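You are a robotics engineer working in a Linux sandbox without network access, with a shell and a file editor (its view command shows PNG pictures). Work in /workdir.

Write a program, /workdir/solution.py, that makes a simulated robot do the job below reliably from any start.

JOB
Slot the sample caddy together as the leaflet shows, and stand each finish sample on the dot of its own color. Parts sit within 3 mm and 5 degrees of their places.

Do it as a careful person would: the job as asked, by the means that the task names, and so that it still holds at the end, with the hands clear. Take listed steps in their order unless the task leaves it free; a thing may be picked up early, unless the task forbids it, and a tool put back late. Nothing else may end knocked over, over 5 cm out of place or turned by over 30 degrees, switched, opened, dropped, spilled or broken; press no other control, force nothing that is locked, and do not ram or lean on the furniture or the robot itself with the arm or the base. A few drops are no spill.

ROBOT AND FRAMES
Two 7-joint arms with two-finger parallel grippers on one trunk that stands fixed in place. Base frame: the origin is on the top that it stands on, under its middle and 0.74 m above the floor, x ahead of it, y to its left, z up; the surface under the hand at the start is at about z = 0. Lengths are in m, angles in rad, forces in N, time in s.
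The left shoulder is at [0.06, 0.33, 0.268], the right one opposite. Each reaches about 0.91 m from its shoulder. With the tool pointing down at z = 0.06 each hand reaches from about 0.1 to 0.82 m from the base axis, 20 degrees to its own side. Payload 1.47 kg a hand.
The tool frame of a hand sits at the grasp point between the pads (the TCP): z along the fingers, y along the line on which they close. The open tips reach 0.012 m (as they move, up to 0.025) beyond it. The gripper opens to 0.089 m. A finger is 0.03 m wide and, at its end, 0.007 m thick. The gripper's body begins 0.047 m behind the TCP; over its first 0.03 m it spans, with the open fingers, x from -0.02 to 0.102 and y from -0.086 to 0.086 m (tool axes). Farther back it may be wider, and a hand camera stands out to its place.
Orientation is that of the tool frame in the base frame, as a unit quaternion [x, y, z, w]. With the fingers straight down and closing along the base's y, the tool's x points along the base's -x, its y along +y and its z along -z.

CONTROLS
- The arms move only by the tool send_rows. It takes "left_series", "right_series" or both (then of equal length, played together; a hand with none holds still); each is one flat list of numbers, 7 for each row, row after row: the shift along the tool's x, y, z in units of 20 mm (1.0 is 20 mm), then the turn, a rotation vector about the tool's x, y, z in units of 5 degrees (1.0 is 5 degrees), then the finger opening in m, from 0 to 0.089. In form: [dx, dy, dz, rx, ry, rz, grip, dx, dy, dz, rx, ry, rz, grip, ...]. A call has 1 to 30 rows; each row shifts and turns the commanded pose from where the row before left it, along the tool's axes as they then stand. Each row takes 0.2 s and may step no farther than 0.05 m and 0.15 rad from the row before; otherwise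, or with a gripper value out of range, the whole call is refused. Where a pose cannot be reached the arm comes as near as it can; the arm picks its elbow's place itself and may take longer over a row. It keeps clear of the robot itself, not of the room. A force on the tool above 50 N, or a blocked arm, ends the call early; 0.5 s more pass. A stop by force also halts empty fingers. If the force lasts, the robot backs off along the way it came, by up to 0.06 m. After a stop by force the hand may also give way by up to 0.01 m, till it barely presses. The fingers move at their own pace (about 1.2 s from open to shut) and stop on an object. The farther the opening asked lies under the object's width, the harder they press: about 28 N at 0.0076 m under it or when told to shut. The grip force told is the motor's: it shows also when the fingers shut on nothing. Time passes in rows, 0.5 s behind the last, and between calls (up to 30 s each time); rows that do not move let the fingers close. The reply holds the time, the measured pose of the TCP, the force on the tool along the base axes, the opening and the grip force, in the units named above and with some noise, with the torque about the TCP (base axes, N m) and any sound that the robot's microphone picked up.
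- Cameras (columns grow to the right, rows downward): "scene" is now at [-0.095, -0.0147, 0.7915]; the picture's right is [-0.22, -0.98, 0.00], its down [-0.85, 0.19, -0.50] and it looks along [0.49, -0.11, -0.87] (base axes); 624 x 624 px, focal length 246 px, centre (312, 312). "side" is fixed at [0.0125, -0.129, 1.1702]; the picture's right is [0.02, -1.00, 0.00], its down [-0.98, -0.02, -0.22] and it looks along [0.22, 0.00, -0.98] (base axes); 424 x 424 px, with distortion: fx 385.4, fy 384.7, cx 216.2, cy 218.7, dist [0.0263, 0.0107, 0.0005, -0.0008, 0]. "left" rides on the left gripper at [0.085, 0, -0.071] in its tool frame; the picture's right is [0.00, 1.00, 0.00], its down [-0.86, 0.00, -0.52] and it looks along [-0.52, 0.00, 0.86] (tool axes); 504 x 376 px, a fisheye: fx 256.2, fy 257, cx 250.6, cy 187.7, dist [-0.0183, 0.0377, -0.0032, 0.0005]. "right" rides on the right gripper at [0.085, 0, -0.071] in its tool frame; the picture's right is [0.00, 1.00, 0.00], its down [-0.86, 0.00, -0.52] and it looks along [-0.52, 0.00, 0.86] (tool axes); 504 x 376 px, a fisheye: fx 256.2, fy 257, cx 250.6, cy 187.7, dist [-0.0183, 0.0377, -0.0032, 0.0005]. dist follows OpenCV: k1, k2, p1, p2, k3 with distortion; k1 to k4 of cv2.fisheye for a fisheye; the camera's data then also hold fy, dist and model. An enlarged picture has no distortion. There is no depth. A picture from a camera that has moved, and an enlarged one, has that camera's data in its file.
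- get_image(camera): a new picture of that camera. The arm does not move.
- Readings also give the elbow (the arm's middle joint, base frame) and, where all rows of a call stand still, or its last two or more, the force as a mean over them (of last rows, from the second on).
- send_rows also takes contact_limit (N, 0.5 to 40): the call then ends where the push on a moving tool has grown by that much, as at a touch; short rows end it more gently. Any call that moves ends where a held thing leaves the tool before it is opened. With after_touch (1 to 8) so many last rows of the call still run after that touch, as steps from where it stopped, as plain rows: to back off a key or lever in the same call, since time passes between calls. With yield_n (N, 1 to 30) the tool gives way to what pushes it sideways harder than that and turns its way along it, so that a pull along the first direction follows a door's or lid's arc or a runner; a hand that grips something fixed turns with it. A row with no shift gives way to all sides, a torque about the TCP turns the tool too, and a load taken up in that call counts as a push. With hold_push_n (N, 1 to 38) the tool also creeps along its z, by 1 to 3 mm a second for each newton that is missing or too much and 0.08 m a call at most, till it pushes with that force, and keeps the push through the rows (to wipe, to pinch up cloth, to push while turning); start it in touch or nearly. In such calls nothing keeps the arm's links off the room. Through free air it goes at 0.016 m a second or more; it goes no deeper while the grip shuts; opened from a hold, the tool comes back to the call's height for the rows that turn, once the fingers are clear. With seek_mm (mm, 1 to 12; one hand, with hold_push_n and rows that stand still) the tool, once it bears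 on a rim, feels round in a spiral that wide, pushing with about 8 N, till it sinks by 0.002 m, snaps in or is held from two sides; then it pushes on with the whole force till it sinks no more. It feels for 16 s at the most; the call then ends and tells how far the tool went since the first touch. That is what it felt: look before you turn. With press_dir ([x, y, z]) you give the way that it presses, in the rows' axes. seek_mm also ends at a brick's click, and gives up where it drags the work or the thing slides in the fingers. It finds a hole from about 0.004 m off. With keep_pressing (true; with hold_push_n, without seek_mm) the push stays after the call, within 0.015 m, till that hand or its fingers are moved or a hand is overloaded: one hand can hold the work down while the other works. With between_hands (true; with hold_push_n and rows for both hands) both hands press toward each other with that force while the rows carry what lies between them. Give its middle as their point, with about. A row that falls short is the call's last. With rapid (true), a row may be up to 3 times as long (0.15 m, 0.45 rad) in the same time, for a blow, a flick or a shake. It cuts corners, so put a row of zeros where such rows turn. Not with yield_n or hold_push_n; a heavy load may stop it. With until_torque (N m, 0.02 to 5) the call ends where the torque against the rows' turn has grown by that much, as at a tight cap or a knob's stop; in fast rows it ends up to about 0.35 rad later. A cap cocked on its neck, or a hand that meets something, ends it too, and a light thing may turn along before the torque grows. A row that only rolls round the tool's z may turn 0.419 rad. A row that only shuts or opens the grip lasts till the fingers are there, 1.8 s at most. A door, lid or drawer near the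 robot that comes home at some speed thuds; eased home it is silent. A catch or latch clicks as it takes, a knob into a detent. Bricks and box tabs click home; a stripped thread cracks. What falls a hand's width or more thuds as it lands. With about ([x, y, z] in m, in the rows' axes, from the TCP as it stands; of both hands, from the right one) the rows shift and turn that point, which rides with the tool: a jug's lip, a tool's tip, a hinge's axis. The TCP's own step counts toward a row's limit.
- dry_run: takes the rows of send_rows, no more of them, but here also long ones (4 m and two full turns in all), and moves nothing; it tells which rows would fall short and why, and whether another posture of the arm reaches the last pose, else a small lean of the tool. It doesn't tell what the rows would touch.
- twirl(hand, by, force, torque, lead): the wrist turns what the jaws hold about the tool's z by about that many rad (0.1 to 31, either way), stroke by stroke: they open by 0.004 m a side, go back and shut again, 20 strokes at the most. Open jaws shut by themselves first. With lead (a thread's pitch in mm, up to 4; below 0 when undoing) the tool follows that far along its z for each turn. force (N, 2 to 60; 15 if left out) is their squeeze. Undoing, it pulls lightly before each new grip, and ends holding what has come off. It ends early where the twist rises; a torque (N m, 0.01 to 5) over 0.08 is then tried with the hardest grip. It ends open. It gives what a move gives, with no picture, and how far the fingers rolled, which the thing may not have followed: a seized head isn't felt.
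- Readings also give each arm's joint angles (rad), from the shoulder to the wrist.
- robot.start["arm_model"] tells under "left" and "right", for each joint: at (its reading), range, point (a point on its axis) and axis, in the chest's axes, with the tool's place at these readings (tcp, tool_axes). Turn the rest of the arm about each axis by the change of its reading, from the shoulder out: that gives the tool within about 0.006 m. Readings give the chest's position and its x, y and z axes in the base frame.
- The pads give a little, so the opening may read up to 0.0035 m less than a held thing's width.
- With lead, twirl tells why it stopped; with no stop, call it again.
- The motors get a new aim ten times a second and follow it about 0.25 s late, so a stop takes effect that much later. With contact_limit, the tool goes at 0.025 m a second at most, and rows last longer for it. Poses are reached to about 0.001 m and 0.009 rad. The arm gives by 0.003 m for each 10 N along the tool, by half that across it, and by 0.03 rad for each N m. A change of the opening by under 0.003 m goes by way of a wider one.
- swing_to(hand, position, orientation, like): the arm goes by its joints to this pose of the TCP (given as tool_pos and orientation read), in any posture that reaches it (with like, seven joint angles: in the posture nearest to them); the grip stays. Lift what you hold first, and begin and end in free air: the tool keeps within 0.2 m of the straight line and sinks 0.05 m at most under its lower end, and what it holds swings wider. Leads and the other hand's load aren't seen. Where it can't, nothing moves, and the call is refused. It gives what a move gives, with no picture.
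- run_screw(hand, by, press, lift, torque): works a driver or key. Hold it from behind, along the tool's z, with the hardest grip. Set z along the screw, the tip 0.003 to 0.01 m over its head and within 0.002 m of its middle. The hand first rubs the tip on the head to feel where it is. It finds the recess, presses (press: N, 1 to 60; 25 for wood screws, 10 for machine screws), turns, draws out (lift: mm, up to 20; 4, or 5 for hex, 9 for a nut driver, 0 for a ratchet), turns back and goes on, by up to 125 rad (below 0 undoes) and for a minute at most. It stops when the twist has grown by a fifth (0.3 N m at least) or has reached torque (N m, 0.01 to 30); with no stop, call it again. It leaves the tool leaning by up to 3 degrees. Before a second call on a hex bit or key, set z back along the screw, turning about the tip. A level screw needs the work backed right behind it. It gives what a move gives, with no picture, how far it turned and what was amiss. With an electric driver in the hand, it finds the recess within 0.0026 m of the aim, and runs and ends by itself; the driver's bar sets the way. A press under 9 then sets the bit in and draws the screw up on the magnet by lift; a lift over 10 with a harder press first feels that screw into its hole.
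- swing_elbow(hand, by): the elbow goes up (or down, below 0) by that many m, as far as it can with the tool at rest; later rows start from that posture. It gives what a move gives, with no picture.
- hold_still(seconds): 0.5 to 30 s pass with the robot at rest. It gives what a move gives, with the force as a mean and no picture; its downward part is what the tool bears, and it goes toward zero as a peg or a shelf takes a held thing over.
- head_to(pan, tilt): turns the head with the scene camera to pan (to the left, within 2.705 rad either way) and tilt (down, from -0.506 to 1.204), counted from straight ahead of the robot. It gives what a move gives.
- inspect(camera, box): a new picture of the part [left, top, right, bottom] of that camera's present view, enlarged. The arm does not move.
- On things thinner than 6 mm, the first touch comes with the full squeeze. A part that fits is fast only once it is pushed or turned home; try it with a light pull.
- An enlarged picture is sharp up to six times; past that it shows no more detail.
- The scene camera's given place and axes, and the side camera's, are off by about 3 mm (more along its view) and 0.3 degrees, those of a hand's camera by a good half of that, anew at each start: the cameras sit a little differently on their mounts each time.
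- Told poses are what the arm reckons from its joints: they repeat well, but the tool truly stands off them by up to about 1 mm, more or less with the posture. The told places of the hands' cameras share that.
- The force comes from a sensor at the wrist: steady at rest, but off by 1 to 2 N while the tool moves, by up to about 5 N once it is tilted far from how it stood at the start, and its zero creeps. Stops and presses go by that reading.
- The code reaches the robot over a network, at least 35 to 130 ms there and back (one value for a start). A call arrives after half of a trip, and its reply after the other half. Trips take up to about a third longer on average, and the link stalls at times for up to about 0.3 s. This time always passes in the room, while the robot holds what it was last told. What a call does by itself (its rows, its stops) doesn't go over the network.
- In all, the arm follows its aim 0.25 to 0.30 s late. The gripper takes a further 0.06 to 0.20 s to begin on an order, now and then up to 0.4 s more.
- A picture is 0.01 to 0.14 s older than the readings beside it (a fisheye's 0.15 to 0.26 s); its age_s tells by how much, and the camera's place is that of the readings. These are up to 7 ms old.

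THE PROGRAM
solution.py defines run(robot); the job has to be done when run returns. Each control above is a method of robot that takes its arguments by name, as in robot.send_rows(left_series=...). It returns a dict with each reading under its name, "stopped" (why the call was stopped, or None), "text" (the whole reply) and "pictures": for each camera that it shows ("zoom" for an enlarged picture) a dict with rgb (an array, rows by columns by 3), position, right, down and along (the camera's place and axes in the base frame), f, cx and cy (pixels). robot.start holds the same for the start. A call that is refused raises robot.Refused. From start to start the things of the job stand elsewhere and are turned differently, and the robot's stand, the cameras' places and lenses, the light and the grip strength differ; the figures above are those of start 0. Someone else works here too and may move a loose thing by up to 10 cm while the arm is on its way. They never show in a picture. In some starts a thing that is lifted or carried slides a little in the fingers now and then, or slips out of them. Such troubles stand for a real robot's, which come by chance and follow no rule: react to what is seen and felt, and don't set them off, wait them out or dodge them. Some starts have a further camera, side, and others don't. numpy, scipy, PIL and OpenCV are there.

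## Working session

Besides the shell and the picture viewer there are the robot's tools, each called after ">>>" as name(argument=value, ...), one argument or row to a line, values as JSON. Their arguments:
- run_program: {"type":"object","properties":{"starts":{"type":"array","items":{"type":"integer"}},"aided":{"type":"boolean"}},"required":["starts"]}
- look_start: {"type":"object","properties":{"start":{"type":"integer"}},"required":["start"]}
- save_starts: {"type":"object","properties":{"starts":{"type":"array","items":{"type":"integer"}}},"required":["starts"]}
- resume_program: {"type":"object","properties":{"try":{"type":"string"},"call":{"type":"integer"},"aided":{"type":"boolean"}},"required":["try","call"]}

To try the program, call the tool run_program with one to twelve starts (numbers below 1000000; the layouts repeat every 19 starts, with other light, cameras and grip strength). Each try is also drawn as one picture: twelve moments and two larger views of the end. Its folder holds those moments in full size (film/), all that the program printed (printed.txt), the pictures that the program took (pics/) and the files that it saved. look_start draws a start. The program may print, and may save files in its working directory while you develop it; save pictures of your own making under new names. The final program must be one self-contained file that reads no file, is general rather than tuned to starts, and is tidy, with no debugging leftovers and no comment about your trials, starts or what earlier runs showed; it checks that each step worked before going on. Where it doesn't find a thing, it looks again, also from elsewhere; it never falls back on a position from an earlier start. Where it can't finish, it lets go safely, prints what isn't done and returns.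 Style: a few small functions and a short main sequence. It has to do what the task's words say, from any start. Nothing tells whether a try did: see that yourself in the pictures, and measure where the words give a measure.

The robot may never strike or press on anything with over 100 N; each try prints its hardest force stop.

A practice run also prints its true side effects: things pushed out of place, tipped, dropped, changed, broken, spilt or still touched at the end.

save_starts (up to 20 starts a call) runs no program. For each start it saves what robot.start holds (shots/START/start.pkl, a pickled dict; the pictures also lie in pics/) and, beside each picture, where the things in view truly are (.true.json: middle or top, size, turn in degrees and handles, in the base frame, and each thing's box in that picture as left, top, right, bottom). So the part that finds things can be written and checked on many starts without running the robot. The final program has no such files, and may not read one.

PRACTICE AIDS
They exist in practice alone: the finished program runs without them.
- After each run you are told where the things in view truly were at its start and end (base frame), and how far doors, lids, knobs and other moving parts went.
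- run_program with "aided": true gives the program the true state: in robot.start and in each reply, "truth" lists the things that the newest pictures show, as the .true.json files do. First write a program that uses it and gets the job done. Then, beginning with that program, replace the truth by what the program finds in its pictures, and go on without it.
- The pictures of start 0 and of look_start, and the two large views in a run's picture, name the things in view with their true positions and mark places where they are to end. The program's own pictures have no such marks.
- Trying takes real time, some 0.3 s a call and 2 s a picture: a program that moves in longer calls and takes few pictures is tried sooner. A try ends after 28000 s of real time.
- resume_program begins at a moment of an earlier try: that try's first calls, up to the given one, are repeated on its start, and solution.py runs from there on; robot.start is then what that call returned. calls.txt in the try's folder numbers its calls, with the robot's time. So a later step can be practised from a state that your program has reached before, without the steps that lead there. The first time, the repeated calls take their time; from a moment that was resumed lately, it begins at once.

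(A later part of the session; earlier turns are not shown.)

```bash
cd /workdir && cat src/p1_geometry.py
```

```text
"""Slot the sample caddy together and stand each finish sample on the dot of its own color.

The scene camera finds the bench and the parts, a hand camera measures each part and its place
by fitting their edges, and a box model of the arms keeps every move clear of the room.
A pose is a 4 x 4 matrix in the robot's base frame; lengths are in m unless marked as mm.
"""
import copy
import itertools
from contextlib import suppress
from dataclasses import dataclass, field

import cv2
import numpy as np
from scipy import ndimage
from scipy.optimize import linear_sum_assignment
from scipy.sparse.csgraph import dijkstra
from scipy.spatial.transform import Rotation

MM = 0.001
DEG = np.pi / 180
RANDOM = np.random.default_rng(0)
inv, norm = np.linalg.inv, np.linalg.norm


class Failed(Exception):
    """A step did not work."""


# ---------------------------------------------------------------- poses

def pose(x=0.0, y=0.0, z=0.0, rx=0.0, ry=0.0, rz=0.0):
    """A shift and a rotation vector as a pose; arrays give a stack of poses."""
    v = np.stack(np.broadcast_arrays(x, y, z, rx, ry, rz), -1).astype(float)
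    T = np.tile(np.eye(4), v.shape[:-1] + (1, 1))
    T[..., :3, :3] = Rotation.from_rotvec(v[..., 3:].reshape(-1, 3)).as_matrix().reshape(v.shape[:-1] + (3, 3))
    T[..., :3, 3] = v[..., :3]
    return T


def vector(T):
    """The shift and rotation vector of a pose or a stack of poses."""
    turn = Rotation.from_matrix(T[..., :3, :3].reshape(-1, 3, 3)).as_rotvec()
    return np.concatenate([T[..., :3, 3], turn.reshape(T.shape[:-2] + (3,))], -1)


def grid(**ranges):
    """All poses whose named freedoms run from -limit to limit, each given as (limit, step)."""
    axes = [np.arange(-round(limit / step), round(limit / step) + 1) * step for limit, step in ranges.values()]
    return pose(**{name: values.ravel() for name, values in zip(ranges, np.meshgrid(*axes))})


def apply(T, points):
    return points @ np.swapaxes(T[..., :3, :3], -1, -2) + T[..., None, :3, 3]


def unit(v):
    return v / np.maximum(norm(v, axis=-1, keepdims=True), 1e-12)


def heading(T):
    return np.arctan2(T[1, 0], T[0, 0])


def apart(A, B):
    return norm(A[..., :3, 3] - B[..., :3, 3], axis=-1)


# ---------------------------------------------------------------- boxes: what is in the way of an arm or of a view

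@dataclass
class Boxes:
    """Rounded boxes: the poses of their middles, and rows of three half sizes and a radius."""
    T: np.ndarray
    size: np.ndarray

    def __getitem__(self, which):
        return Boxes(self.T[..., which, :, :], self.size[which])

    def __add__(self, other):
        return Boxes(np.concatenate([self.T, other.T], -3), np.vstack([self.size, other.size]))

    def at(self, T):
        return Boxes(T[..., None, :, :] @ self.T, self.size)

    def grown(self, by):
        return Boxes(self.T, self.size + [0, 0, 0, by])

    def lowest(self):
        return (self.T[..., 2, 3] - (abs(self.T[..., 2, :3]) * self.size[:, :3]).sum(-1) - self.size[:, 3]).min(-1)

    def hide(self, eye, points):
        """Which points lie in or behind one of the boxes, seen from the eye."""
        rays, middles = points - eye, self.T[:, :3, 3] - eye
        aside = (middles ** 2).sum(1) - np.maximum(unit(rays) @ middles.T, 0) ** 2
        i, j = np.nonzero(aside < (norm(self.size[:, :3], axis=1) + self.size[:, 3]) ** 2)
        start, way = (np.einsum("nki,nk->ni", self.T[j, :3, :3], v) for v in (-middles[j], rays[i]))
        half = self.size[j, :3] + self.size[j, 3:]
        ends = (np.stack([-half, half]) - start) / (way + 1e-12)
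        hit = (ends.min(0).max(1, initial=0) < ends.max(0).min(1, initial=1)) & (abs(start) > half).any(1)
        return np.bincount(i[hit], minlength=len(points)) > 0

    def gap(self, others, far=0.05):
        """For each of a stack of placings, at least how far these boxes are from the others."""
        local = apply(inv(others.T), self.T[:, None, :, :3, 3])
        rough = norm(np.maximum(abs(local) - others.size[:, None, :3], 0), axis=-1) - others.size[:, None, 3]
        row, j, i = np.nonzero(rough - norm(self.size[:, :3], axis=1) - self.size[:, 3] < far)
        other = np.broadcast_to(others.T, self.T.shape[:1] + others.T.shape[-3:])[row, j]
        between, a, b, gaps = inv(self.T[row, i]) @ other, self.size[i], others.size[j], []
        for T, own, foreign in ((between, a, b), (inv(between), b, a)):
            clear = abs(T[:, :3, 3]) - own[:, :3] - (abs(T[:, :3, :3]) * foreign[:, None, :3]).sum(-1)
            gaps.append(norm(np.maximum(clear, 0), axis=1) + np.minimum(clear.max(1), 0))
        least = np.full(len(self.T), far)
        np.minimum.at(least, row, np.maximum(*gaps) - a[:, 3] - b[:, 3])
        return least


def boxes(*rows, radius=0.0):
    """Boxes from rows of x0, x1, y0, y1, z0, z1 in mm, the rounding included."""
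    ends = np.reshape(rows, (-1, 3, 2)) * MM
    halves = np.maximum(np.ptp(ends, axis=2) / 2 - radius * MM, 0)
    return Boxes(pose(*ends.mean(2).T), np.c_[halves, np.full(len(ends), radius * MM)])


def beads(a, b, radius):
    """A row of balls from a to b (mm)."""
    middles = np.linspace(a, b, 1 + int(np.ceil(norm(np.subtract(a, b)) / radius)))
    return boxes(*np.repeat(middles, 2, 1) + np.tile([-radius, radius], 3), radius=radius)


def joined(several):
    return sum(several, boxes())


# ---------------------------------------------------------------- shapes of the parts

class Prism:
    """An outline (mm) in the x-y plane of `frame`, drawn out along z from `low` to `high`."""

    def __init__(self, outline, low, high, frame=np.eye(4)):
        self.outline, self.low, self.high, self.frame = np.array(outline) * MM, low * MM, high * MM, frame

    def at(self, T):
        return Prism(self.outline / MM, self.low / MM, self.high / MM, T @ self.frame)

    def edges(self, step):
        """Rows of point, tangent and the normals of both faces."""
        sides = np.roll(self.outline, -1, 0) - self.outline
        normals = np.c_[unit(sides)[:, ::-1] * [1, -1], np.zeros(len(sides))]
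        rows = []
        for i, (a, side) in enumerate(zip(self.outline, sides)):
            rows += line([*a, self.low], [*(a + side), self.low], normals[i], [0, 0, -1], step)
            rows += line([*a, self.high], [*(a + side), self.high], normals[i], [0, 0, 1], step)
            rows += line([*a, self.low], [*a, self.high], normals[i - 1], normals[i], step)
        return moved(np.array(rows), self.frame)

    def hides(self, T, eye, points):
        """Which points this solid, standing at T, hides from the eye."""
        into = inv(T @ self.frame)
        eye = apply(into, eye[None])[0]
        ray = apply(into, points) - eye
        ends = (np.array([self.low + 0.1 * MM, self.high - 0.1 * MM]) - eye[2]) / (ray[:, 2:] + 1e-12)
        enter = np.maximum(ends.min(1), 0)[:, None]
        leave = np.minimum(ends.max(1), 1 - 0.8 * MM / norm(ray, axis=1))[:, None]
        corner = self.outline - eye[:2]
        side = np.roll(corner, -1, 0) - corner
        det = ray[:, :1] * side[:, 1] - ray[:, 1:2] * side[:, 0] + 1e-15
        along = (corner[:, 0] * side[:, 1] - corner[:, 1] * side[:, 0]) / det
        share = (corner[:, 0] * ray[:, 1:2] - corner[:, 1] * ray[:, :1]) / det
        crosses = (share >= 0) & (share < 1)
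        through = (crosses & (along > enter) & (along < leave)).any(1)
        return (enter < leave)[:, 0] & (through | ((crosses & (along < enter)).sum(1) % 2 == 1))


def line(a, b, normal_a, normal_b, step):
    a, b = np.array(a), np.array(b)
    count = max(1, round(norm(b - a) / step))
    return [[a + (b - a) * (i + 0.5) / count, unit(b - a), normal_a, normal_b] for i in range(count)]


def moved(edges, T):
    out = edges @ np.swapaxes(T[..., None, :3, :3], -1, -2)
    out[..., 0, :] += T[..., None, :3, 3]
    return out


def rectangle(x0, x1, y0, y1):
    return [(x0, y0), (x1, y0), (x1, y1), (x0, y1)]


def circle(radius):
    return [(radius * np.cos(t), radius * np.sin(t)) for t in np.arange(0, 360, 10) * DEG]


def mirrored(half):
    return half + [(-x, z) for x, z in reversed(half)]


def notch(x, mouth, way):
    """A chamfered notch in the edge at the height `mouth`, cut upward (way 1) or downward (-1)."""
    half = [(5.9, 0), (3.4, 2.5), (3.4, 25)]
    return [(x + way * side * dx, mouth + way * dz) for side, run in ((-1, half), (1, half[::-1])) for dx, dz in run]


@dataclass(eq=False)
class Shape:
    """A kind of thing: solids and marks for the cameras, boxes for the planner."""
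    name: str
    solids: list
    boxes: Boxes
    step: float
    symmetry: int = 2
    marks: list = field(default_factory=list)

    def __post_init__(self):
        rows = [solid.edges(self.step) for solid in self.solids]
        for mark in self.marks:
            for a, b in zip(np.array(mark) * MM, np.roll(mark, -1, 0) * MM):
                rows.append(line([*a, 0], [*b, 0], [0, 0, 1], [0, 0, 1], self.step))
        self.edges = np.vstack(rows)
        self.top = self.edges[:, 0, 2].max()
        self.turns = pose(rz=np.arange(self.symmetry) * 2 * np.pi / self.symmetry)


def core(shape, scale):
    """Points about the shape's first box, at that share of its half sizes."""
    box = shape.boxes[0]
    return apply(box.T, np.array(list(itertools.product([-scale, 0, scale], repeat=3))) * box.size[:3])


UPRIGHT = pose(rx=np.pi / 2)
SLOTS_Y = (-96, -32, 32, 96)
SIDES_X = (55, -55)
DOTS = [(x, y) for x in (27.5, -27.5) for y in (64, 0, -64)]
BASE_TOP = 20 * MM
COMB = notch(32, 0, 1) + notch(96, 0, 1) + [(110.5, 0), (113, 2.5), (113, 50)]
TABBED = [(16, 0), (16, -8), (18, -10), (38, -10), (40, -8), (40, 0), (72, 0), (72, 47.5), (69.5, 50)]

DIVIDER = Shape("short divider", [Prism(mirrored(TABBED + notch(55, 50, -1) + notch(0, 50, -1)[:3]), -3, 3, UPRIGHT)],
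                boxes((-72, 72, -3, 3, -10, 50)), 1.5 * MM)
LONG_SIDE = Shape("long side", [Prism(mirrored(COMB), -3, 3, UPRIGHT)], boxes((-113, 113, -3, 3, 0, 50)), 1.5 * MM)
HANDLE = Shape("handle panel", [Prism(mirrored(COMB + [(78, 50), (58, 115), (51, 122), (40, 125)]), -3, 3, UPRIGHT)],
               boxes((-113, 113, -3, 3, 0, 50), (-53, 53, -3, 3, 50, 125))
               + joined(boxes((-25, 0, -3, 3, 0, 72)).at(pose(rz=turn) @ pose(0.078, 0, 0.05, ry=-17 * DEG)) for turn in (0, np.pi)),
               1.5 * MM)
CLIP = Shape("corner clip", [Prism(rectangle(-11.5, 11.5, -11.5, 11.5), 0, 22)],
             boxes((-11.5, 11.5, -11.5, 11.5, 0, 22)), MM, 4)
SAMPLE = Shape("finish sample", [Prism(circle(22.5), 2, 78), Prism(circle(20.5), 70, 80)],
               joined(boxes((-16, 16, -16, 16, 0, 80)).at(pose(rz=turn * DEG)) for turn in (0, 30, 60)), 3 * MM, 12)
BASE = Shape("base", [Prism(rectangle(-84, 84, -125, 125), -17, 0)], boxes((-84, 84, -125, 125, -20, 0)), 3 * MM,
             marks=[rectangle(x - 12.5, x + 12.5, y - 3.4, y + 3.4) for x in (-28, 28) for y in SLOTS_Y])
BOARDS = (DIVIDER, LONG_SIDE, HANDLE)


@dataclass(eq=False)
class Thing:
    """A thing of some shape at the pose T, and the colors that its top has shown."""
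    shape: Shape
    T: np.ndarray
    colors: list = field(default_factory=list)

    @property
    def color(self):
        return np.nanmedian(self.colors, 0)

    @property
    def boxes(self):
        return self.shape.boxes.at(self.T)


def filled_rack(name, length, width, boards):
    """A rack with boards (shape, y, z in mm) standing in it, as one shape; its first box is the rack's own."""
    held = [Thing(shape, pose(0, y * MM, z * MM)) for shape, y, z in boards]
    solids = [Prism(rectangle(-length, length, -width, width), 0, 24)] + [board.shape.solids[0].at(board.T) for board in held]
    block = boxes((-length, length, -width, width, 0, 24))
    return Shape(name, solids, joined([block] + [board.boxes for board in held]), 3 * MM), held


RACKS = [filled_rack("divider rack", 60, 78, [(DIVIDER, y, 16) for y in (-60, -20, 20, 60)]),
         filled_rack("panel rack", 80, 63, [(LONG_SIDE, 45, 6), (LONG_SIDE, 0, 6), (HANDLE, -45, 6)])]
```

```bash
cd /workdir && cat src/p2_vision.py src/p4_bench.py
```

```text
# ---------------------------------------------------------------- pictures

class Picture:
    """A picture with its camera's place and lens; `mount` corrects the told place."""

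    def __init__(self, data, mount=np.eye(4)):
        self.data = data
        axes = np.array([data[name] for name in ("right", "down", "along")]).T
        self.T = pose(*data["position"], *Rotation.from_matrix(axes).as_rotvec()) @ mount
        self.size = np.array(data["rgb"].shape[1::-1])
        self.mat, self.screens = np.zeros(3), boxes()
        self.fisheye = data.get("model") == "fisheye"
        self.rgb = cv2.GaussianBlur(np.asarray(data["rgb"], np.float32) + 25, (0, 0), 0.6)

    @property
    def eye(self):
        return self.T[:3, 3]

    def project(self, points):
        data = self.data
        v = (points - self.eye) @ self.T[:3, :3]
        if self.fisheye:
            radius = np.maximum(np.hypot(v[..., 0], v[..., 1]), 1e-9)
            angle = np.arctan2(radius, v[..., 2])
            scale = angle * np.polyval([*data["dist"][::-1], 1], angle ** 2) / radius
        else:
            scale = 1 / np.maximum(v[..., 2], 1e-6)
        return v[..., :2] * scale[..., None] * [data["f"], data.get("fy", data["f"])] + [data["cx"], data["cy"]]

    def shows(self, uv):
        inside = ((uv > 4) & (uv < self.size - 4)).all(-1)
        return inside & (norm(uv - self.size / 2, axis=-1) < 0.53 * self.size[0]) if self.fisheye else inside

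    def sees(self, points, screens):
        """Which points lie in the picture and are not hidden by the boxes `screens`."""
        seen = self.shows(self.project(points))
        seen[seen] = ~screens.hide(self.eye, points[seen])
        return seen

    def colors(self, uv):
        """The colors at the pixel positions uv."""
        flat = np.clip(uv.reshape(-1, 2) - 0.5, -10, 9000).astype(np.float32)
        rows = np.resize(flat, (len(flat) // 1000 + 1, 1000, 2))
        values = cv2.remap(self.rgb, rows, None, cv2.INTER_LINEAR, borderMode=cv2.BORDER_REPLICATE)
        return values.reshape(-1, 3)[:len(flat)].reshape(uv.shape[:-1] + (3,))

    def tones(self, uv):
        return np.log(self.colors(uv))


# ---------------------------------------------------------------- fitting a shape to the edges in pictures

NUDGE = 1e-5


def facing(picture, edges):
    """Which edges are turned to the camera, and which of them are marks or part of the outline."""
    view = unit(picture.eye - edges[..., 0, :])
    along, first, second = (np.einsum("...i,...i", edges[..., k, :], view) for k in (1, 2, 3))
    bend = np.einsum("...i,...i", edges[..., 2, :], edges[..., 3, :])
    front = (np.maximum(first, second) > 0) & (abs(along) < 0.985)
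    outline = front & ((first * second < 0) | (bend > 0.9999))
    return outline | (front & (bend < 0.9)), outline


def front_edges(picture, shape, T):
    """The edges of a shape at T that it does not itself hide from the camera."""
    edges = moved(shape.edges, T)
    keep, _ = facing(picture, edges)
    for solid in shape.solids:
        keep[keep] = ~solid.hides(T, picture.eye, edges[keep, 0])
    return shape.edges[keep]


def in_view(picture, screens, edges, T):
    return edges[picture.sees(apply(T, edges[:, 0]), screens)]


def edge_pixels(picture, edges, T):
    """Where the edges lie in the picture, their normals there, and the pixels per m."""
    points = apply(T, edges[:, 0])
    uv = picture.project(points)
    tangent = unit(picture.project(apply(T, edges[:, 0] + 0.1 * MM * edges[:, 1])) - uv)
    return uv, tangent[..., ::-1] * [1, -1], picture.data["f"] / norm(points - picture.eye, axis=-1)


def nearest_edges(picture, uv, normal, reach):
    """Along each normal, the offset (px) of the best color step within `reach` px, and its strength."""
    half = int(np.ceil(reach.max())) + 2
    steps = np.arange(-half, half + 1)
    across = uv[:, None] + normal[:, None] * steps[:, None]
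    profile = np.mean([picture.colors(across + k * normal[:, None, ::-1] * [1, -1]) for k in (-1, 0, 1)], 0)
    strength = norm(np.gradient(profile, axis=1) / profile.mean(1, keepdims=True), axis=-1)
    peaks = (strength >= np.roll(strength, 1, 1)) & (strength > np.roll(strength, -1, 1))
    peaks &= abs(steps) <= reach[:, None]
    best = np.argmax(peaks * np.sqrt(strength) * (1 - 0.6 * (steps / reach[:, None]) ** 2), 1).clip(1, 2 * half - 1)
    rows = np.arange(len(uv))
    before, at, after = (strength[rows, best + k] for k in (-1, 0, 1))
    return steps[best] + 0.5 * (before - after) / np.minimum(before - 2 * at + after, -1e-9), at * peaks[rows, best]


def doubt(x=0.0, y=0.0, z=0.0, rx=0.0, ry=0.0, rz=0.0):
    """Likely errors of a pose, given in mm and degrees."""
    return np.maximum([x * MM, y * MM, z * MM, rx * DEG, ry * DEG, rz * DEG], 1e-6)


@dataclass
class Fit:
    """A fitted pose. Of its outline, the part `shown` is in view, and of that, `share` was found."""
    T: np.ndarray
    share: float = 0.0
    shown: float = 0.0
    closeness: float = 0.0
    mount: np.ndarray = None

    @property
    def score(self):
        return self.share * min(1, self.shown / 0.5)


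def misses(picture, edges, poses, reach):
    """How far (px) the picture's edges lie from those at the first pose, the slopes toward the others, and weights."""
    uv, normal, scale = edge_pixels(picture, edges, poses[0])
    pixels = np.maximum(reach * scale, 2.0)
    miss, strength = nearest_edges(picture, uv, normal, pixels)
    slope = ((picture.project(apply(poses[1:], edges[:, 0])) - uv) * normal).sum(-1).T / NUDGE
    return miss, slope, np.clip(strength / 0.03 - 0.7, 0, 1) / (1 + (2.5 * miss / pixels) ** 2)


def refine(views, shape, T, spread, reach, mount_spread=None):
    """Fit the pose T to the edges in views (picture, screens), looking `reach` m to either side.

    The first view counts as it is and the others may be off a little; with `mount_spread`, all are off alike."""
    shared = mount_spread is not None
    spread = np.r_[spread, mount_spread if shared else doubt(), np.tile(doubt(0.5, 0.5, 0.5), len(views) - 1)]
    columns = [np.r_[:6, np.arange(6, 12) + (0 if shared else 6 * k)] for k in range(len(views))]
    change, nudges = np.zeros(len(spread)), np.vstack([np.zeros(12), NUDGE * np.eye(12)])
    for step, reach in enumerate(np.geomspace(reach, 0.3 * MM, 8)):
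        poses = [picture.T @ inv(picture.T @ pose(*(change[own] + nudges).T[6:])) @ T @ pose(*(change[own] + nudges).T[:6])
                 for (picture, _), own in zip(views, columns)]
        if step % 4 == 0:
            front = [front_edges(picture, shape, at[0]) for (picture, _), at in zip(views, poses)]
            visible = [in_view(*view, edges, at[0]) for view, edges, at in zip(views, front, poses)]
        if sum(map(len, visible)) < 20:
            return Fit(T)
        stiffness, pull, weights = np.diag(spread ** -2), -change / spread ** 2, []
        for (picture, _), edges, at, own in zip(views, visible, poses, columns):
            if len(edges):
                miss, slope, weight = misses(picture, edges, at, reach)
                stiffness[np.ix_(own, own)] += slope.T * weight @ slope
                pull[own] += slope.T * weight @ miss
                weights += list(weight)
        change += np.linalg.solve(stiffness, pull)
    outline, whole = (np.concatenate([facing(view[0], moved(edges, at[0]))[1] for view, edges, at in zip(views, some, poses)])
                      for some in (visible, front))
    share = np.sum(np.array(weights)[outline] > 0.35) / (1 + outline.sum())
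    return Fit(T @ pose(*change[:6]), share, outline.sum() / (1 + whole.sum()), np.mean(weights), pose(*change[6:12]))


def edge_scores(picture, edges, poses, blur):
    """For each pose, how well the edges that face the camera lie on color steps, from 0 to 1."""
    scores = []
    for stack in np.array_split(poses, 1 + len(poses) * len(edges) // 200000):
        uv, normal, scale = edge_pixels(picture, edges, stack)
        gap = normal * np.maximum(blur * scale, 1.2)[..., None]
        step = norm(picture.tones(uv + gap) - picture.tones(uv - gap), axis=-1)
        counted, _ = facing(picture, moved(edges, stack))
        scores.append((np.tanh(step / 0.25) * picture.shows(uv) * counted).sum(-1) / (1 + counted.sum(-1)))
    return np.concatenate(scores)


def locate(views, shape, poses, blur, spread):
    """Score the poses, which lie close together, refine the best few, and return the best fit."""
    middle, scores, fits = poses[len(poses) // 2], np.zeros(len(poses)), []
    for picture, screens in views:
        edges = in_view(picture, screens, front_edges(picture, shape, middle), middle)
        if len(edges):
            scores += len(edges) * edge_scores(picture, edges[::1 + len(edges) // 150], poses, blur)
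    corners = apply(poses, core(shape, 1))
    for _ in range(4):
        best = np.argmax(scores)
        fits.append(refine(views, shape, poses[best], spread, max(2 * blur, 2 * MM)))
        scores[abs(corners - corners[best]).max((1, 2)) < max(2.5 * blur, 3 * MM)] = -1
    return max(fits, key=lambda fit: fit.closeness)


def track(views, shape, T, poses, spread):
    """Fit a thing at T; unless that fits well, or about as well as any, find it among the poses."""
    fit = refine(views, shape, T, spread, 2 * MM)
    if fit.share > 0.88:
        return fit
    other = locate(views, shape, poses, 1.2 * MM, spread)
    return other if other.closeness > 1.1 * fit.closeness else fit

# ---------------------------------------------------------------- finding the bench, the base and the parts

LEAFLET_LEAN = 30 * DEG


def lattice(x0, x1, y0, y1, step, z=0.0):
    return np.stack(np.broadcast_arrays(np.arange(x0, x1, step)[:, None], np.arange(y0, y1, step), z), -1)


def commonest_tone(picture, points, screens):
    """The color that most of the points in view have."""
    points = points.reshape(-1, 3)
    tones = picture.tones(picture.project(points[picture.sees(points, screens)]))
    tones = tones[::1 + len(tones) // 300]
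    hues = tones - tones.mean(1, keepdims=True)
    alike = norm(hues[:, None] - hues, axis=-1) < 0.05
    return np.median(tones[alike[np.argmax(alike.sum(1))]], 0) if len(tones) else np.zeros(3)


def tint(picture, points):
    """The colors at the points, taken against the mat's: free of the camera's cast and exposure."""
    return picture.tones(picture.project(points)) - picture.mat


def off_mat(picture, points):
    change = tint(picture, points)
    light = change.mean(-1)
    return (norm(change - light[..., None], axis=-1) > 0.085) | (light < -0.7) | (light > 0.5)


def find_bench(picture, screens):
    """The mat's pose, points all over it, and boxes for the walls around it and for the leaflet on it."""
    cells = lattice(-0.4, 1.2, -1.2, 1.2, 0.004)
    mat = picture.sees(cells.reshape(-1, 3), POST).reshape(cells.shape[:2]) & ~off_mat(picture, cells)
    pieces, _ = ndimage.label(ndimage.binary_opening(mat, np.ones((11, 11))))
    points = cells[(pieces > 0) & (np.bincount(pieces.ravel())[pieces] > 800)]
    if len(points) < 10000:
        raise Failed("the bench is not in view")
    middle, size, angle = cv2.minAreaRect(points[:, :2].astype(np.float32))
    T, (x, y) = pose(*middle, rz=((angle + 45) % 90 - 45) * DEG), np.sort(size) / 2
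    cells = lattice(-x, x, -y, y, 0.004)
    points = apply(T, cells.reshape(-1, 3))
    covered = (off_mat(picture, points) & picture.sees(points, screens)).reshape(cells.shape[:2])
    pieces, _ = ndimage.label(ndimage.binary_opening(covered, np.ones((25, 25))))
    walls = boxes(*np.array([(x + 0.005, 2, -2, 2, 0, 2), (-2, 2, y + 0.005, 2, 0, 2), (-2, 2, -2, -y - 0.005, 0, 0.25)]) / MM)
    for piece in set(pieces[-5]) - {0}:
        foot = int(np.median(np.argmax(pieces == piece, 0)[pieces[-5] == piece]))
        edge = cells[foot + 5, pieces[foot + 5] == piece, 1] / MM
        walls += boxes((-8, 300, edge.min() - 5, edge.max() + 5, -50, 315)).at(pose(cells[foot, 0, 0], ry=LEAFLET_LEAN))
    return T, points.reshape(cells.shape), walls.at(T)


def find_base(picture, screens, bench, ground):
    """The light, warm board of the base's size, fitted to its outline, slots and dots."""
    cells = ground + [0, 0, BASE_TOP]
    color = tint(picture, cells)
    wood = ((color[..., 0] - color[..., 2] > 0.55) & (color.mean(-1) > 0)).astype(np.float32)
    patch, turns, scores = lattice(-0.18, 0.181, -0.18, 0.181, 0.004), np.arange(-90, 90, 3) * DEG, []
    for turn in turns:
        beyond = (abs(apply(pose(rz=-turn), patch)[..., :2]) - BASE.boxes.size[0, :2]).max(-1)
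        scores.append(cv2.filter2D(wood, -1, np.where(beyond < 0, 1.0, -1.0 * (beyond < 0.02))))
    turn, row, column = np.unravel_index(np.argmax(scores), np.shape(scores))
    poses = (pose(*cells[row, column], rz=heading(bench) + turns[turn])
             @ grid(x=(0.008, 0.002), y=(0.008, 0.002), rz=(3 * DEG, DEG)))
    return locate([(picture, screens)], BASE, poses, 3 * MM, doubt(5, 5, 0, 0, 0, 2))


def disc_color(picture, screens, T):
    """The color of a level disc at T, a dot or the top of a sample; NaN unless all of it is in view."""
    points = apply(T, lattice(-0.01, 0.011, -0.01, 0.011, 0.004).reshape(-1, 3))
    return np.median(tint(picture, points), 0) if picture.sees(points, screens).all() else np.full(3, np.nan)


def is_gone(picture, screens, thing):
    """Whether the picture shows mat where the thing should be."""
    points = apply(thing.T, core(thing.shape, 0.5))
    return np.mean(picture.sees(points, screens) & ~off_mat(picture, points)) > 0.7


def stands_out(picture, screens, shape, T):
    """Whether there is mostly mat around a thing at T, as far as known things do not hide it."""
    edges = moved(shape.edges, T)
    middle = apply(T, core(shape, 0))[0]
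    outline = edges[facing(picture, edges)[1], 0]
    ring = outline + unit(outline - middle) * 0.012
    ring = ring[picture.sees(on_bench(picture, ring), screens)]
    return np.sum(~off_mat(picture, ring)) >= 0.45 * len(ring)


def on_bench(picture, points):
    """Where the rays to the points meet the bench."""
    return picture.eye + (points - picture.eye) * picture.eye[2] / (picture.eye[2] - points[:, 2:])


def search(picture, screens, shape, rests, ground):
    """A few fits of the shape, in one of the attitudes `rests`, to what is neither mat nor known."""
    inner = core(shape, 0.6)
    middle = apply(rests[0], inner).mean(0)
    spots = ground.reshape(-1, 3) + middle
    spots = spots[picture.shows(picture.project(spots)) & off_mat(picture, spots)]
    spots = spots[picture.sees(on_bench(picture, spots), screens) & picture.sees(spots, screens)]
    poses, fits = (pose(*(spots - middle).T)[:, None] @ rests).reshape(-1, 4, 4), []
    poses = poses[off_mat(picture, apply(poses, inner)).mean(1) > 0.85]
    if len(poses):
        scores = edge_scores(picture, shape.edges[::1 + len(shape.edges) // 400], poses, 2.5 * MM)
        while len(fits) < 4 and scores.max() > 0:
            T = poses[np.argmax(scores)]
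            scores[apart(poses, T) < 0.012] = -1
            fits.append(refine([(picture, screens)], shape, T, doubt(4, 4, 0, 0, 0, 8 if shape is CLIP else 1), 4 * MM))
    return sorted(fits, key=lambda fit: -fit.score)
```

```bash
cd /workdir && cat log.py ed.py build.py lg.sh dev.py fake.py t_plan.py
```

```text
# ---- development logging
import time, pickle
np.set_printoptions(suppress=True, precision=2, linewidth=220)
K6 = np.array([1e3] * 3 + [180 / np.pi] * 3)
NCALL = [0]
LOG = []
TRUTH = {}
def say(*a):
    LOG.append(f"{time.process_time():.0f} #{NCALL[0]} " + " ".join(str(x) for x in a))
    open("log.txt", "a").write(LOG[-1] + "\n")
class Spy:
    def __init__(s, robot): s.robot, s.start, s.Refused = robot, robot.start, robot.Refused
    def __getattr__(s, name):
        def f(**k):
            r = getattr(s.robot, name)(**k); NCALL[0] += 1
            for t in r.get("truth") or []: TRUTH[t["name"], tuple(t["centre"])] = t
            if name in ("send_rows", "swing_to"):
                h = k.get("hand") or ("left" if "left_series" in k else "right")
                extra = [l for l in r["text"].split("\n") if not l.startswith(("left_", "right_", "left joints", "right joints", "clock", "chest", "head", "truth", "stopped"))]
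                say("   ", name, h, r["clock"], np.array(r[h + "_tool_pos"]) * 1e3, "F", r[h + "_ft_force"], "gap", r[h + "_finger_gap"], r[h + "_finger_force"],
                    {a: b for a, b in k.items() if not a.endswith("series") and a not in ("hand", "position", "orientation", "like")} or "", (r["stopped"] or "").replace("the force on the tool changed by as much as was asked; the commanded pose now lies on the row's line, as far along as the tool got", "touch"), " | ".join(extra)[:300])
            elif name in ("get_image", "inspect"): say("    picture", k["camera"])
            return r
        return f
def wrap(owner, name, show):
    old = owner[name] if isinstance(owner, dict) else getattr(owner, name)
    def new(*a, **k):
        try: out = old(*a, **k)
        except Failed as e:
            say(name, "FAILED", e); raise
        m = show(out, *a, **k)
        if m is not None: say(name, m)
        return out
    if isinstance(owner, dict): owner[name] = new
    else: setattr(owner, name, new)
def fitstr(f): return f"{vector(f.T) * K6} share {f.share:.2f} shown {f.shown:.2f}"
wrap(globals(), "search", lambda f, p, s, shape, *a: f"{shape.name} {fitstr(f[0])}" if f and f[0].share > 0.4 else None)
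def dump(p, cell, *a):
    pickle.dump(dict(data=p.data, T=p.T, mat=p.mat, screens=(p.screens.T, p.screens.size), caddy=[(t.shape.name, t.T) for t in cell.caddy],
                     loose=[(t.shape.name, t.T, list(t.colors)) for t in cell.loose], racks={s.name: (b.T, b.size) for s, b in cell.racks.items()},
                     bench=getattr(cell, "bench", None), ground=cell.ground[[0, -1]][:, [0, -1]], walls=(cell.walls.T, cell.walls.size),
                     load={a.hand: a.load and (a.load.shape.name, a.load.T) for a in cell.arms}, tools={a.hand: a.tool for a in cell.arms}, q={a.hand: a.q for a in cell.arms}), open(f"look_{NCALL[0]:04d}.pkl", "wb"))
wrap(Cell, "picture", dump)
wrap(globals(), "is_gone", lambda g, p, s, t: f"{t.shape.name} {t.T[:3, 3] * 1e3}" if g else None)
wrap(Cell, "calibrate", lambda o, c, a: f"{a.hand} base {vector(c.caddy[0].T) * K6} mount {vector(a.mount) * K6}")
wrap(globals(), "take", lambda o, c, t, w: None)
_take = take
def take(c, t, w):
    say(f"plan {t.shape.name} at {(vector(t.T) * K6)[[0, 1, 2, 5]]} arm {w.arm.hand} grip {vector(w.grip @ inv(DOWN)) * K6} q {w.posture} cost {w.cost:.0f}", (t.color, np.isfinite(t.colors).all(1).sum()) if t.shape is SAMPLE else "")
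    return _take(c, t, w)
_refine = refine
def refine(views, shape, T, *a):
    f = _refine(views, shape, T, *a)
    import sys
    who = sys._getframe(1).f_code.co_name
    if who not in ("search", "locate"): say("  refine", who, shape.name, fitstr(f), f"close {f.closeness:.2f} moved", vector(inv(T) @ f.T) * K6)
    return f
wrap(globals(), "locate", lambda f, v, shape, poses, *a: f"{shape.name} {fitstr(f)} close {f.closeness:.2f} moved {vector(inv(poses[len(poses) // 2]) @ f.T) * K6}")
wrap(globals(), "line_up", lambda T, c, arm, goal: f"tool off home {vector(inv(T) @ arm.tool) * K6} lag {vector(inv(arm.aim) @ arm.tool) * K6}")
wrap(globals(), "lower", lambda ok, arm, home: f"{ok} off {(arm.tool - home)[:3, 3] * 1e3}")
wrap(globals(), "is_seated", lambda ok, *a: f"{ok}")
for _n in ("put", "put_back"): wrap(globals(), _n, lambda *a: "done")
wrap(globals(), "next_move", lambda m, c, things, seats: None if m[2] is seats else "RELAY FAILED-like")
_between = between_pads
def between_pads(T):
    import sys
    f = sys._getframe(1)
    if f.f_code.co_name == "measure_held": say("SLID (FAILED-like)", f.f_locals["shape"].name, vector(inv(f.f_locals["held"]) @ _between(T)) * K6)
    return _between(T)
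wrap(Cell, "survey", lambda *a: None)
wrap(Cell, "calibrate_scene", lambda o, c, p: f"{vector(c.scene_mount) * K6}")
wrap(globals(), "prepare", lambda o, c, places: "\n" + "\n".join([f"{t.shape.name} {(vector(t.T) * K6)[[0, 1, 5]]} {t.color if t.shape is SAMPLE else ''}" for t in c.loose] + [f"dot {p.color}" for p in places[11:]]))
NAMED = {k: v for k, v in list(globals().items()) if isinstance(v, Shape) or isinstance(v, type) and v.__module__ == Shape.__module__}
NAMED.update({f"rack{i}": r[0] for i, r in enumerate(RACKS)})
class Packer(pickle.Pickler):
    def persistent_id(s, o):
        if isinstance(o, Spy): return "robot"
        if isinstance(o, (Shape, type)): return next((k for k, v in NAMED.items() if v is o), None)
class Unpacker(pickle.Unpickler):
    def persistent_load(s, k): return NAMED[k]
_fill = fill
def fill(c, places):
    say("=====", 17 - len(places), places[0].shape.name)
    Packer(open(f"state_{17 - len(places):02d}_{NCALL[0]}.pkl", "wb")).dump((c, places))
    return _fill(c, places)
RESUME = None
_run = run
def run(robot):
    if RESUME:
        global Cell, leaflet_places, prepare
        NAMED["robot"] = Spy(robot)
        cell, places = Unpacker(open(RESUME, "rb")).load()
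        NCALL[0] = int(RESUME[:-4].split("_")[-1])
        Cell, leaflet_places, prepare = (lambda r: cell), (lambda: places), (lambda *a: None)
    _run(Spy(robot))
    print("calls", NCALL, "cpu", round(time.process_time()), *sorted({l for l in LOG if "FAILED" in l}, key=lambda l: int(l.split()[1][1:]))[:12], sep="\n")
def sub(path, old, new, count=1):
    s=open(path).read()
    assert s.count(old)>=1,(path,old)
    open(path,'w').write(s.replace(old,new,count))
def between(path, a, b, new):
    s=open(path).read()
    i=s.index(a); j=s.index(b,i) if b else len(s)
    open(path,'w').write(s[:i]+new+s[j:])
import glob
P1,P2,P3,P4,P5,P6,P7=(sorted(glob.glob('/workdir/src/p%d_*.py'%k))[0] for k in range(1,8))
import glob,sys
def text(extra=None,upto=9):
    s=''.join(open(f).read() for f in sorted(glob.glob('/workdir/src/p[0-9]*.py')) if int(f.split('/p')[-1][0])<=upto)
    return s+(open(extra).read() if extra else '')
def module(upto=9,extra=None):
    import types
    open('/workdir/view/_S.py','w').write(text(extra,upto))
    m=types.ModuleType('S');sys.modules['S']=m
    exec(compile(text(extra,upto),'/workdir/view/_S.py','exec'),m.__dict__);return m
if __name__=='__main__':
    open('/workdir/solution.py','w').write(text(sys.argv[1] if len(sys.argv)>1 else None).rstrip('\n')+'\n')
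#!/bin/bash
# lg.sh RUN FROM TO [WIDTH]
L=$(ls -d /workdir/runs/$1*/ | head -1)log.txt
awk -v a=$2 -v b=$3 '{n=substr($2,2)+0; if($2 ~ /^#/ && n>=a && n<=b) print}' $L | grep -v "picture " | sed -e "s/'press_dir': \[[^]]*\]//" -e 's/  */ /g' | cut -d' ' -f2- | cut -c1-${4:-190}
import json,pickle,glob,numpy as np,cv2
from PIL import Image
np.set_printoptions(suppress=True,precision=2,linewidth=200)
K6=np.array([1e3]*3+[180/np.pi]*3)
def load(path):
    if path.endswith('.pkl'):
        d=pickle.load(open(path,'rb'))
        return list(d['pictures'].values())[0] if 'pictures' in d else d
    d=json.load(open(path[:-4]+'.json'));d={k:(np.array(v) if isinstance(v,list) else v) for k,v in d.items()}
    d['rgb']=np.array(Image.open(path))[...,:3];return d
def shapes(S): return {s.name:s for s in (S.DIVIDER,S.LONG_SIDE,S.HANDLE,S.CLIP,S.SAMPLE,S.BASE,S.RACKS[0][0],S.RACKS[1][0])}
def look(S,path):
    """(picture, cell) as they were when that picture was taken"""
    d=pickle.load(open(path,'rb'));p=S.Picture(d['data']);p.T=d['T'];p.mat=d['mat'];p.screens=S.Boxes(*d['screens'])
    c=S.Cell.__new__(S.Cell);N=shapes(S)
    c.caddy=[S.Thing(N[n],T) for n,T in d['caddy']];c.loose=[S.Thing(N[n],T,col) for n,T,col in d['loose']]
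    c.racks={N[n]:S.Boxes(*b) for n,b in d['racks'].items()};c.bench=d['bench'];c.walls=S.Boxes(*d['walls'])
    g=d['ground'];n=int(round(np.linalg.norm(g[1,0]-g[0,0])/0.004))+1;m=int(round(np.linalg.norm(g[0,1]-g[0,0])/0.004))+1
    c.ground=g[0,0]+np.linspace(0,1,n)[:,None,None]*(g[1,0]-g[0,0])+np.linspace(0,1,m)[None,:,None]*(g[0,1]-g[0,0])
    c.d=d
    return p,c
def overlay(S,pic,items,sc=2):
    im=cv2.resize(np.asarray(pic.data['rgb'],np.uint8),None,fx=sc,fy=sc,interpolation=cv2.INTER_CUBIC)
    im=((im/255.)**0.75*255).astype(np.uint8)
    for shape,T,screens in items:
        e=S.in_view(pic,screens,S.front_edges(pic,shape,T),T)
        if not len(e): continue
        uv,n,s=S.edge_pixels(pic,e,T);px=np.maximum(0.0003*s,2.0);m,st=S.nearest_edges(pic,uv,n,px)
        ok=np.clip(st/0.03-0.7,0,1)/(1+(m/(0.4*px))**2)>0.35
        for (u,v),o in zip(uv*sc-0.5,ok): cv2.circle(im,(int(u*16),int(v*16)),12,(0,255,0) if o else (255,0,0),-1,cv2.LINE_AA,4)
    return im
def sheet(ims,name,cols=2):
    h=max(i.shape[0] for i in ims);w=max(i.shape[1] for i in ims)
    ims=[np.pad(i,((0,h-i.shape[0]),(0,w-i.shape[1]),(0,0))) for i in ims]
    while len(ims)%cols: ims.append(ims[0]*0)
    Image.fromarray(np.vstack([np.hstack(ims[k:k+cols]) for k in range(0,len(ims),cols)])).save(name)
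def state(S,path):
    N={k:v for k,v in vars(S).items() if isinstance(v,(S.Shape,type))};N.update({f"rack{i}":r[0] for i,r in enumerate(S.RACKS)});N['robot']=None
    class U(pickle.Unpickler):
        def persistent_load(s,k): return N[k]
    return U(open(path,'rb')).load()
"""A cell built from a saved start and its true places, with a robot that only keeps its joint angles."""
import pickle,numpy as np
from truth import truth
def cell_for(S,i):
    class R:
        Refused=ValueError
    r=R();r.start=pickle.load(open(f'/workdir/shots/{i}/start.pkl','rb'))
    c=S.Cell(r);p=c.picture(r.start['pictures']['scene'])
    c.bench,c.ground,c.walls=S.find_bench(p,p.screens)
    T=truth(i);yaw=-0.1047
    TR=[S.pose(*np.mean([t['centre'][:2] for t in T if t['name'] in n],0),rz=yaw) for n in (['short divider'],['long side','handle panel'])]
    base=TR[0]@S.pose(0,-0.2455,0.02)
    c.caddy=[S.Thing(S.BASE,base)]
    c.start_walls=c.walls
    c.walls=c.walls[:3]+S.boxes((-8,300,-217,217,-50,315)).at(base@S.pose(0.219,0,-0.02,ry=S.LEAFLET_LEAN))
    for (shape,boards),t in zip(S.RACKS,TR):
        c.racks[shape]=shape.boxes[:1].at(t);c.loose+=[S.Thing(b.shape,t@b.T) for b in boards]
    for t in T:
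        sh=S.CLIP if 'clip' in t['name'] else S.SAMPLE if 'sample' in t['name'] else None
        if sh: c.loose.append(S.Thing(sh,S.pose(*t['centre'][:2],rz=np.radians(t['yaw'])),t['name'].split()[0]))
    for a in c.arms:
        a.reading=dict(a.reading)
        def swing(q,a=a): a.reading[f'{a.hand}_joint angles']=list(q);a.aim=a.tool_at(np.array(q));a.swings=getattr(a,'swings',0)+1
        a.swing=swing
    return c
def places(S):
    MM=S.MM
    return ([(S.DIVIDER,S.pose(0,y*MM)) for y in S.SLOTS_Y]+[(S.LONG_SIDE,S.pose(x*MM,rz=np.pi/2)) for x in S.SIDES_X]+[(S.HANDLE,S.pose(rz=np.pi/2))]
      +[(S.CLIP,S.pose(x*MM,y*MM,38*MM)) for x in S.SIDES_X for y in (96,-96)]+[(S.SAMPLE,S.pose(x*MM,y*MM)) for x,y in S.DOTS])
import build,time,fake,sys
from dev import *
S=build.module();MM=S.MM
for i in map(int,sys.argv[1:]):
    c=fake.cell_for(S,i);t0=time.time();line=f'{i}: '
    w=c.walls;c.walls=c.start_walls
    try:
        for a in c.arms: c.park(a,height=min(0.24,a.tool[2,3]-0.04))
    except S.Failed as e: line+=f'PARK {e} '
    c.walls=w
    order=['grey','brown','black','white','yellow','red']
    def carry(c,t,way,goals):
        global line
        how=S.HANDLING[t.shape];arm=way.arm;g=[n for n,x in enumerate(how.grips) if np.allclose(x,way.grip)][0]
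        c.travel(arm,way.posture);arm.load=S.Thing(t.shape,S.inv(way.grip))
        w2=S.best_way(c,arm,t,c.base.T@goals,way.grip,how.release);c.travel(arm,w2.posture);arm.load=None;t.T=w2.T
        line+=f' {t.shape.name.split()[-1][0]}{arm.hand[0].upper()}{g}({way.cost:.0f})'
    S.carry=carry
    for k,p in enumerate(S.leaflet_places()):
        shape=p.shape;goals=p.T@shape.turns
        ts=[t for t in c.loose if t.shape is shape and (shape is not S.SAMPLE or t.color==order[k-11])]
        if ts:
            try:
                for _ in range(3):
                    t,way,g=S.next_move(c,ts,goals);carry(c,t,way,g)
                    if g is goals: break
                    line+=' RELAY'
            except S.Failed as e: line+=f' [{shape.name} {t.T[:2,3]} {e}]';c.arms[0].load=c.arms[1].load=None
            c.loose.remove(t)
        c.caddy.append(S.Thing(shape,c.base.T@goals[S.RANDOM.integers(len(goals))]))
    print(line,f'{time.time()-t0:.0f}s swings',sum(getattr(a,'swings',0) for a in c.arms),flush=True)
```

```bash
cd /workdir && ls runs | tail -20; cat runs/020*/printed.txt | cut -c1-400 | head -40; cat solution.py | tail -40
```

```text
017_start43
018_start45
018_start51
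018_start52
018_start56
018_start57
018_start58
019_start60
019_start61
019_start62
019_start63
019_start64
019_start65
019_start66
019_start67
019_start68
019_start69
019_start70
019_start71
020_start69
start 196.5 [0.3568, 0.045, 0.0652] [-0.6, -0.1, 0.7] stopped in row 2 (left hand): the force on the tool changed by as much as was asked; the commanded pose now lies on the row's line, as far along as the tool got ["stopped in row 2 (left hand): the force on the tool changed by as much as was asked; the commanded pose now lies on the row's line, as far along as the tool got"]
press 198.7 [0.357, 0.0448, 0.0652] [-4.4, 3.3, 12.0] None []
still 199.9 [0.3571, 0.0448, 0.0652] [-4.2, 3.1, 11.7] None []
up 20 200.7 [0.3563, 0.0453, 0.0801] [-0.1, -0.4, -0.4] None []
air 201.6 [0.3567, 0.0452, 0.0714] [-0.1, -0.2, -0.4] None []
still 202.8 [0.3567, 0.0452, 0.0716] [0.0, -0.2, -0.6] None []
import numpy as np
def run(robot):
    def show(tag,r): print(tag,r["clock"],r["left_tool_pos"],r["left_ft_force"],r["stopped"],[l for l in r["text"].split("\n") if not l.startswith(("left_","right_","left j","right j","chest","head","clock"))])
    show("start",robot.start)
    show("press",robot.send_rows(left_series=[0,0,0,0,0,0,0]*8,hold_push_n=10,press_dir=[0,0,1]))
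    show("still",robot.send_rows(left_series=[0,0,0,0,0,0,0]*3))
    show("up 20",robot.send_rows(left_series=[0,0,-1,0,0,0,0]))
    show("air",robot.send_rows(left_series=[0,0,0,0,0,0,0]*2,hold_push_n=10,press_dir=[0,0,1]))
    show("still",robot.send_rows(left_series=[0,0,0,0,0,0,0]*3))
```

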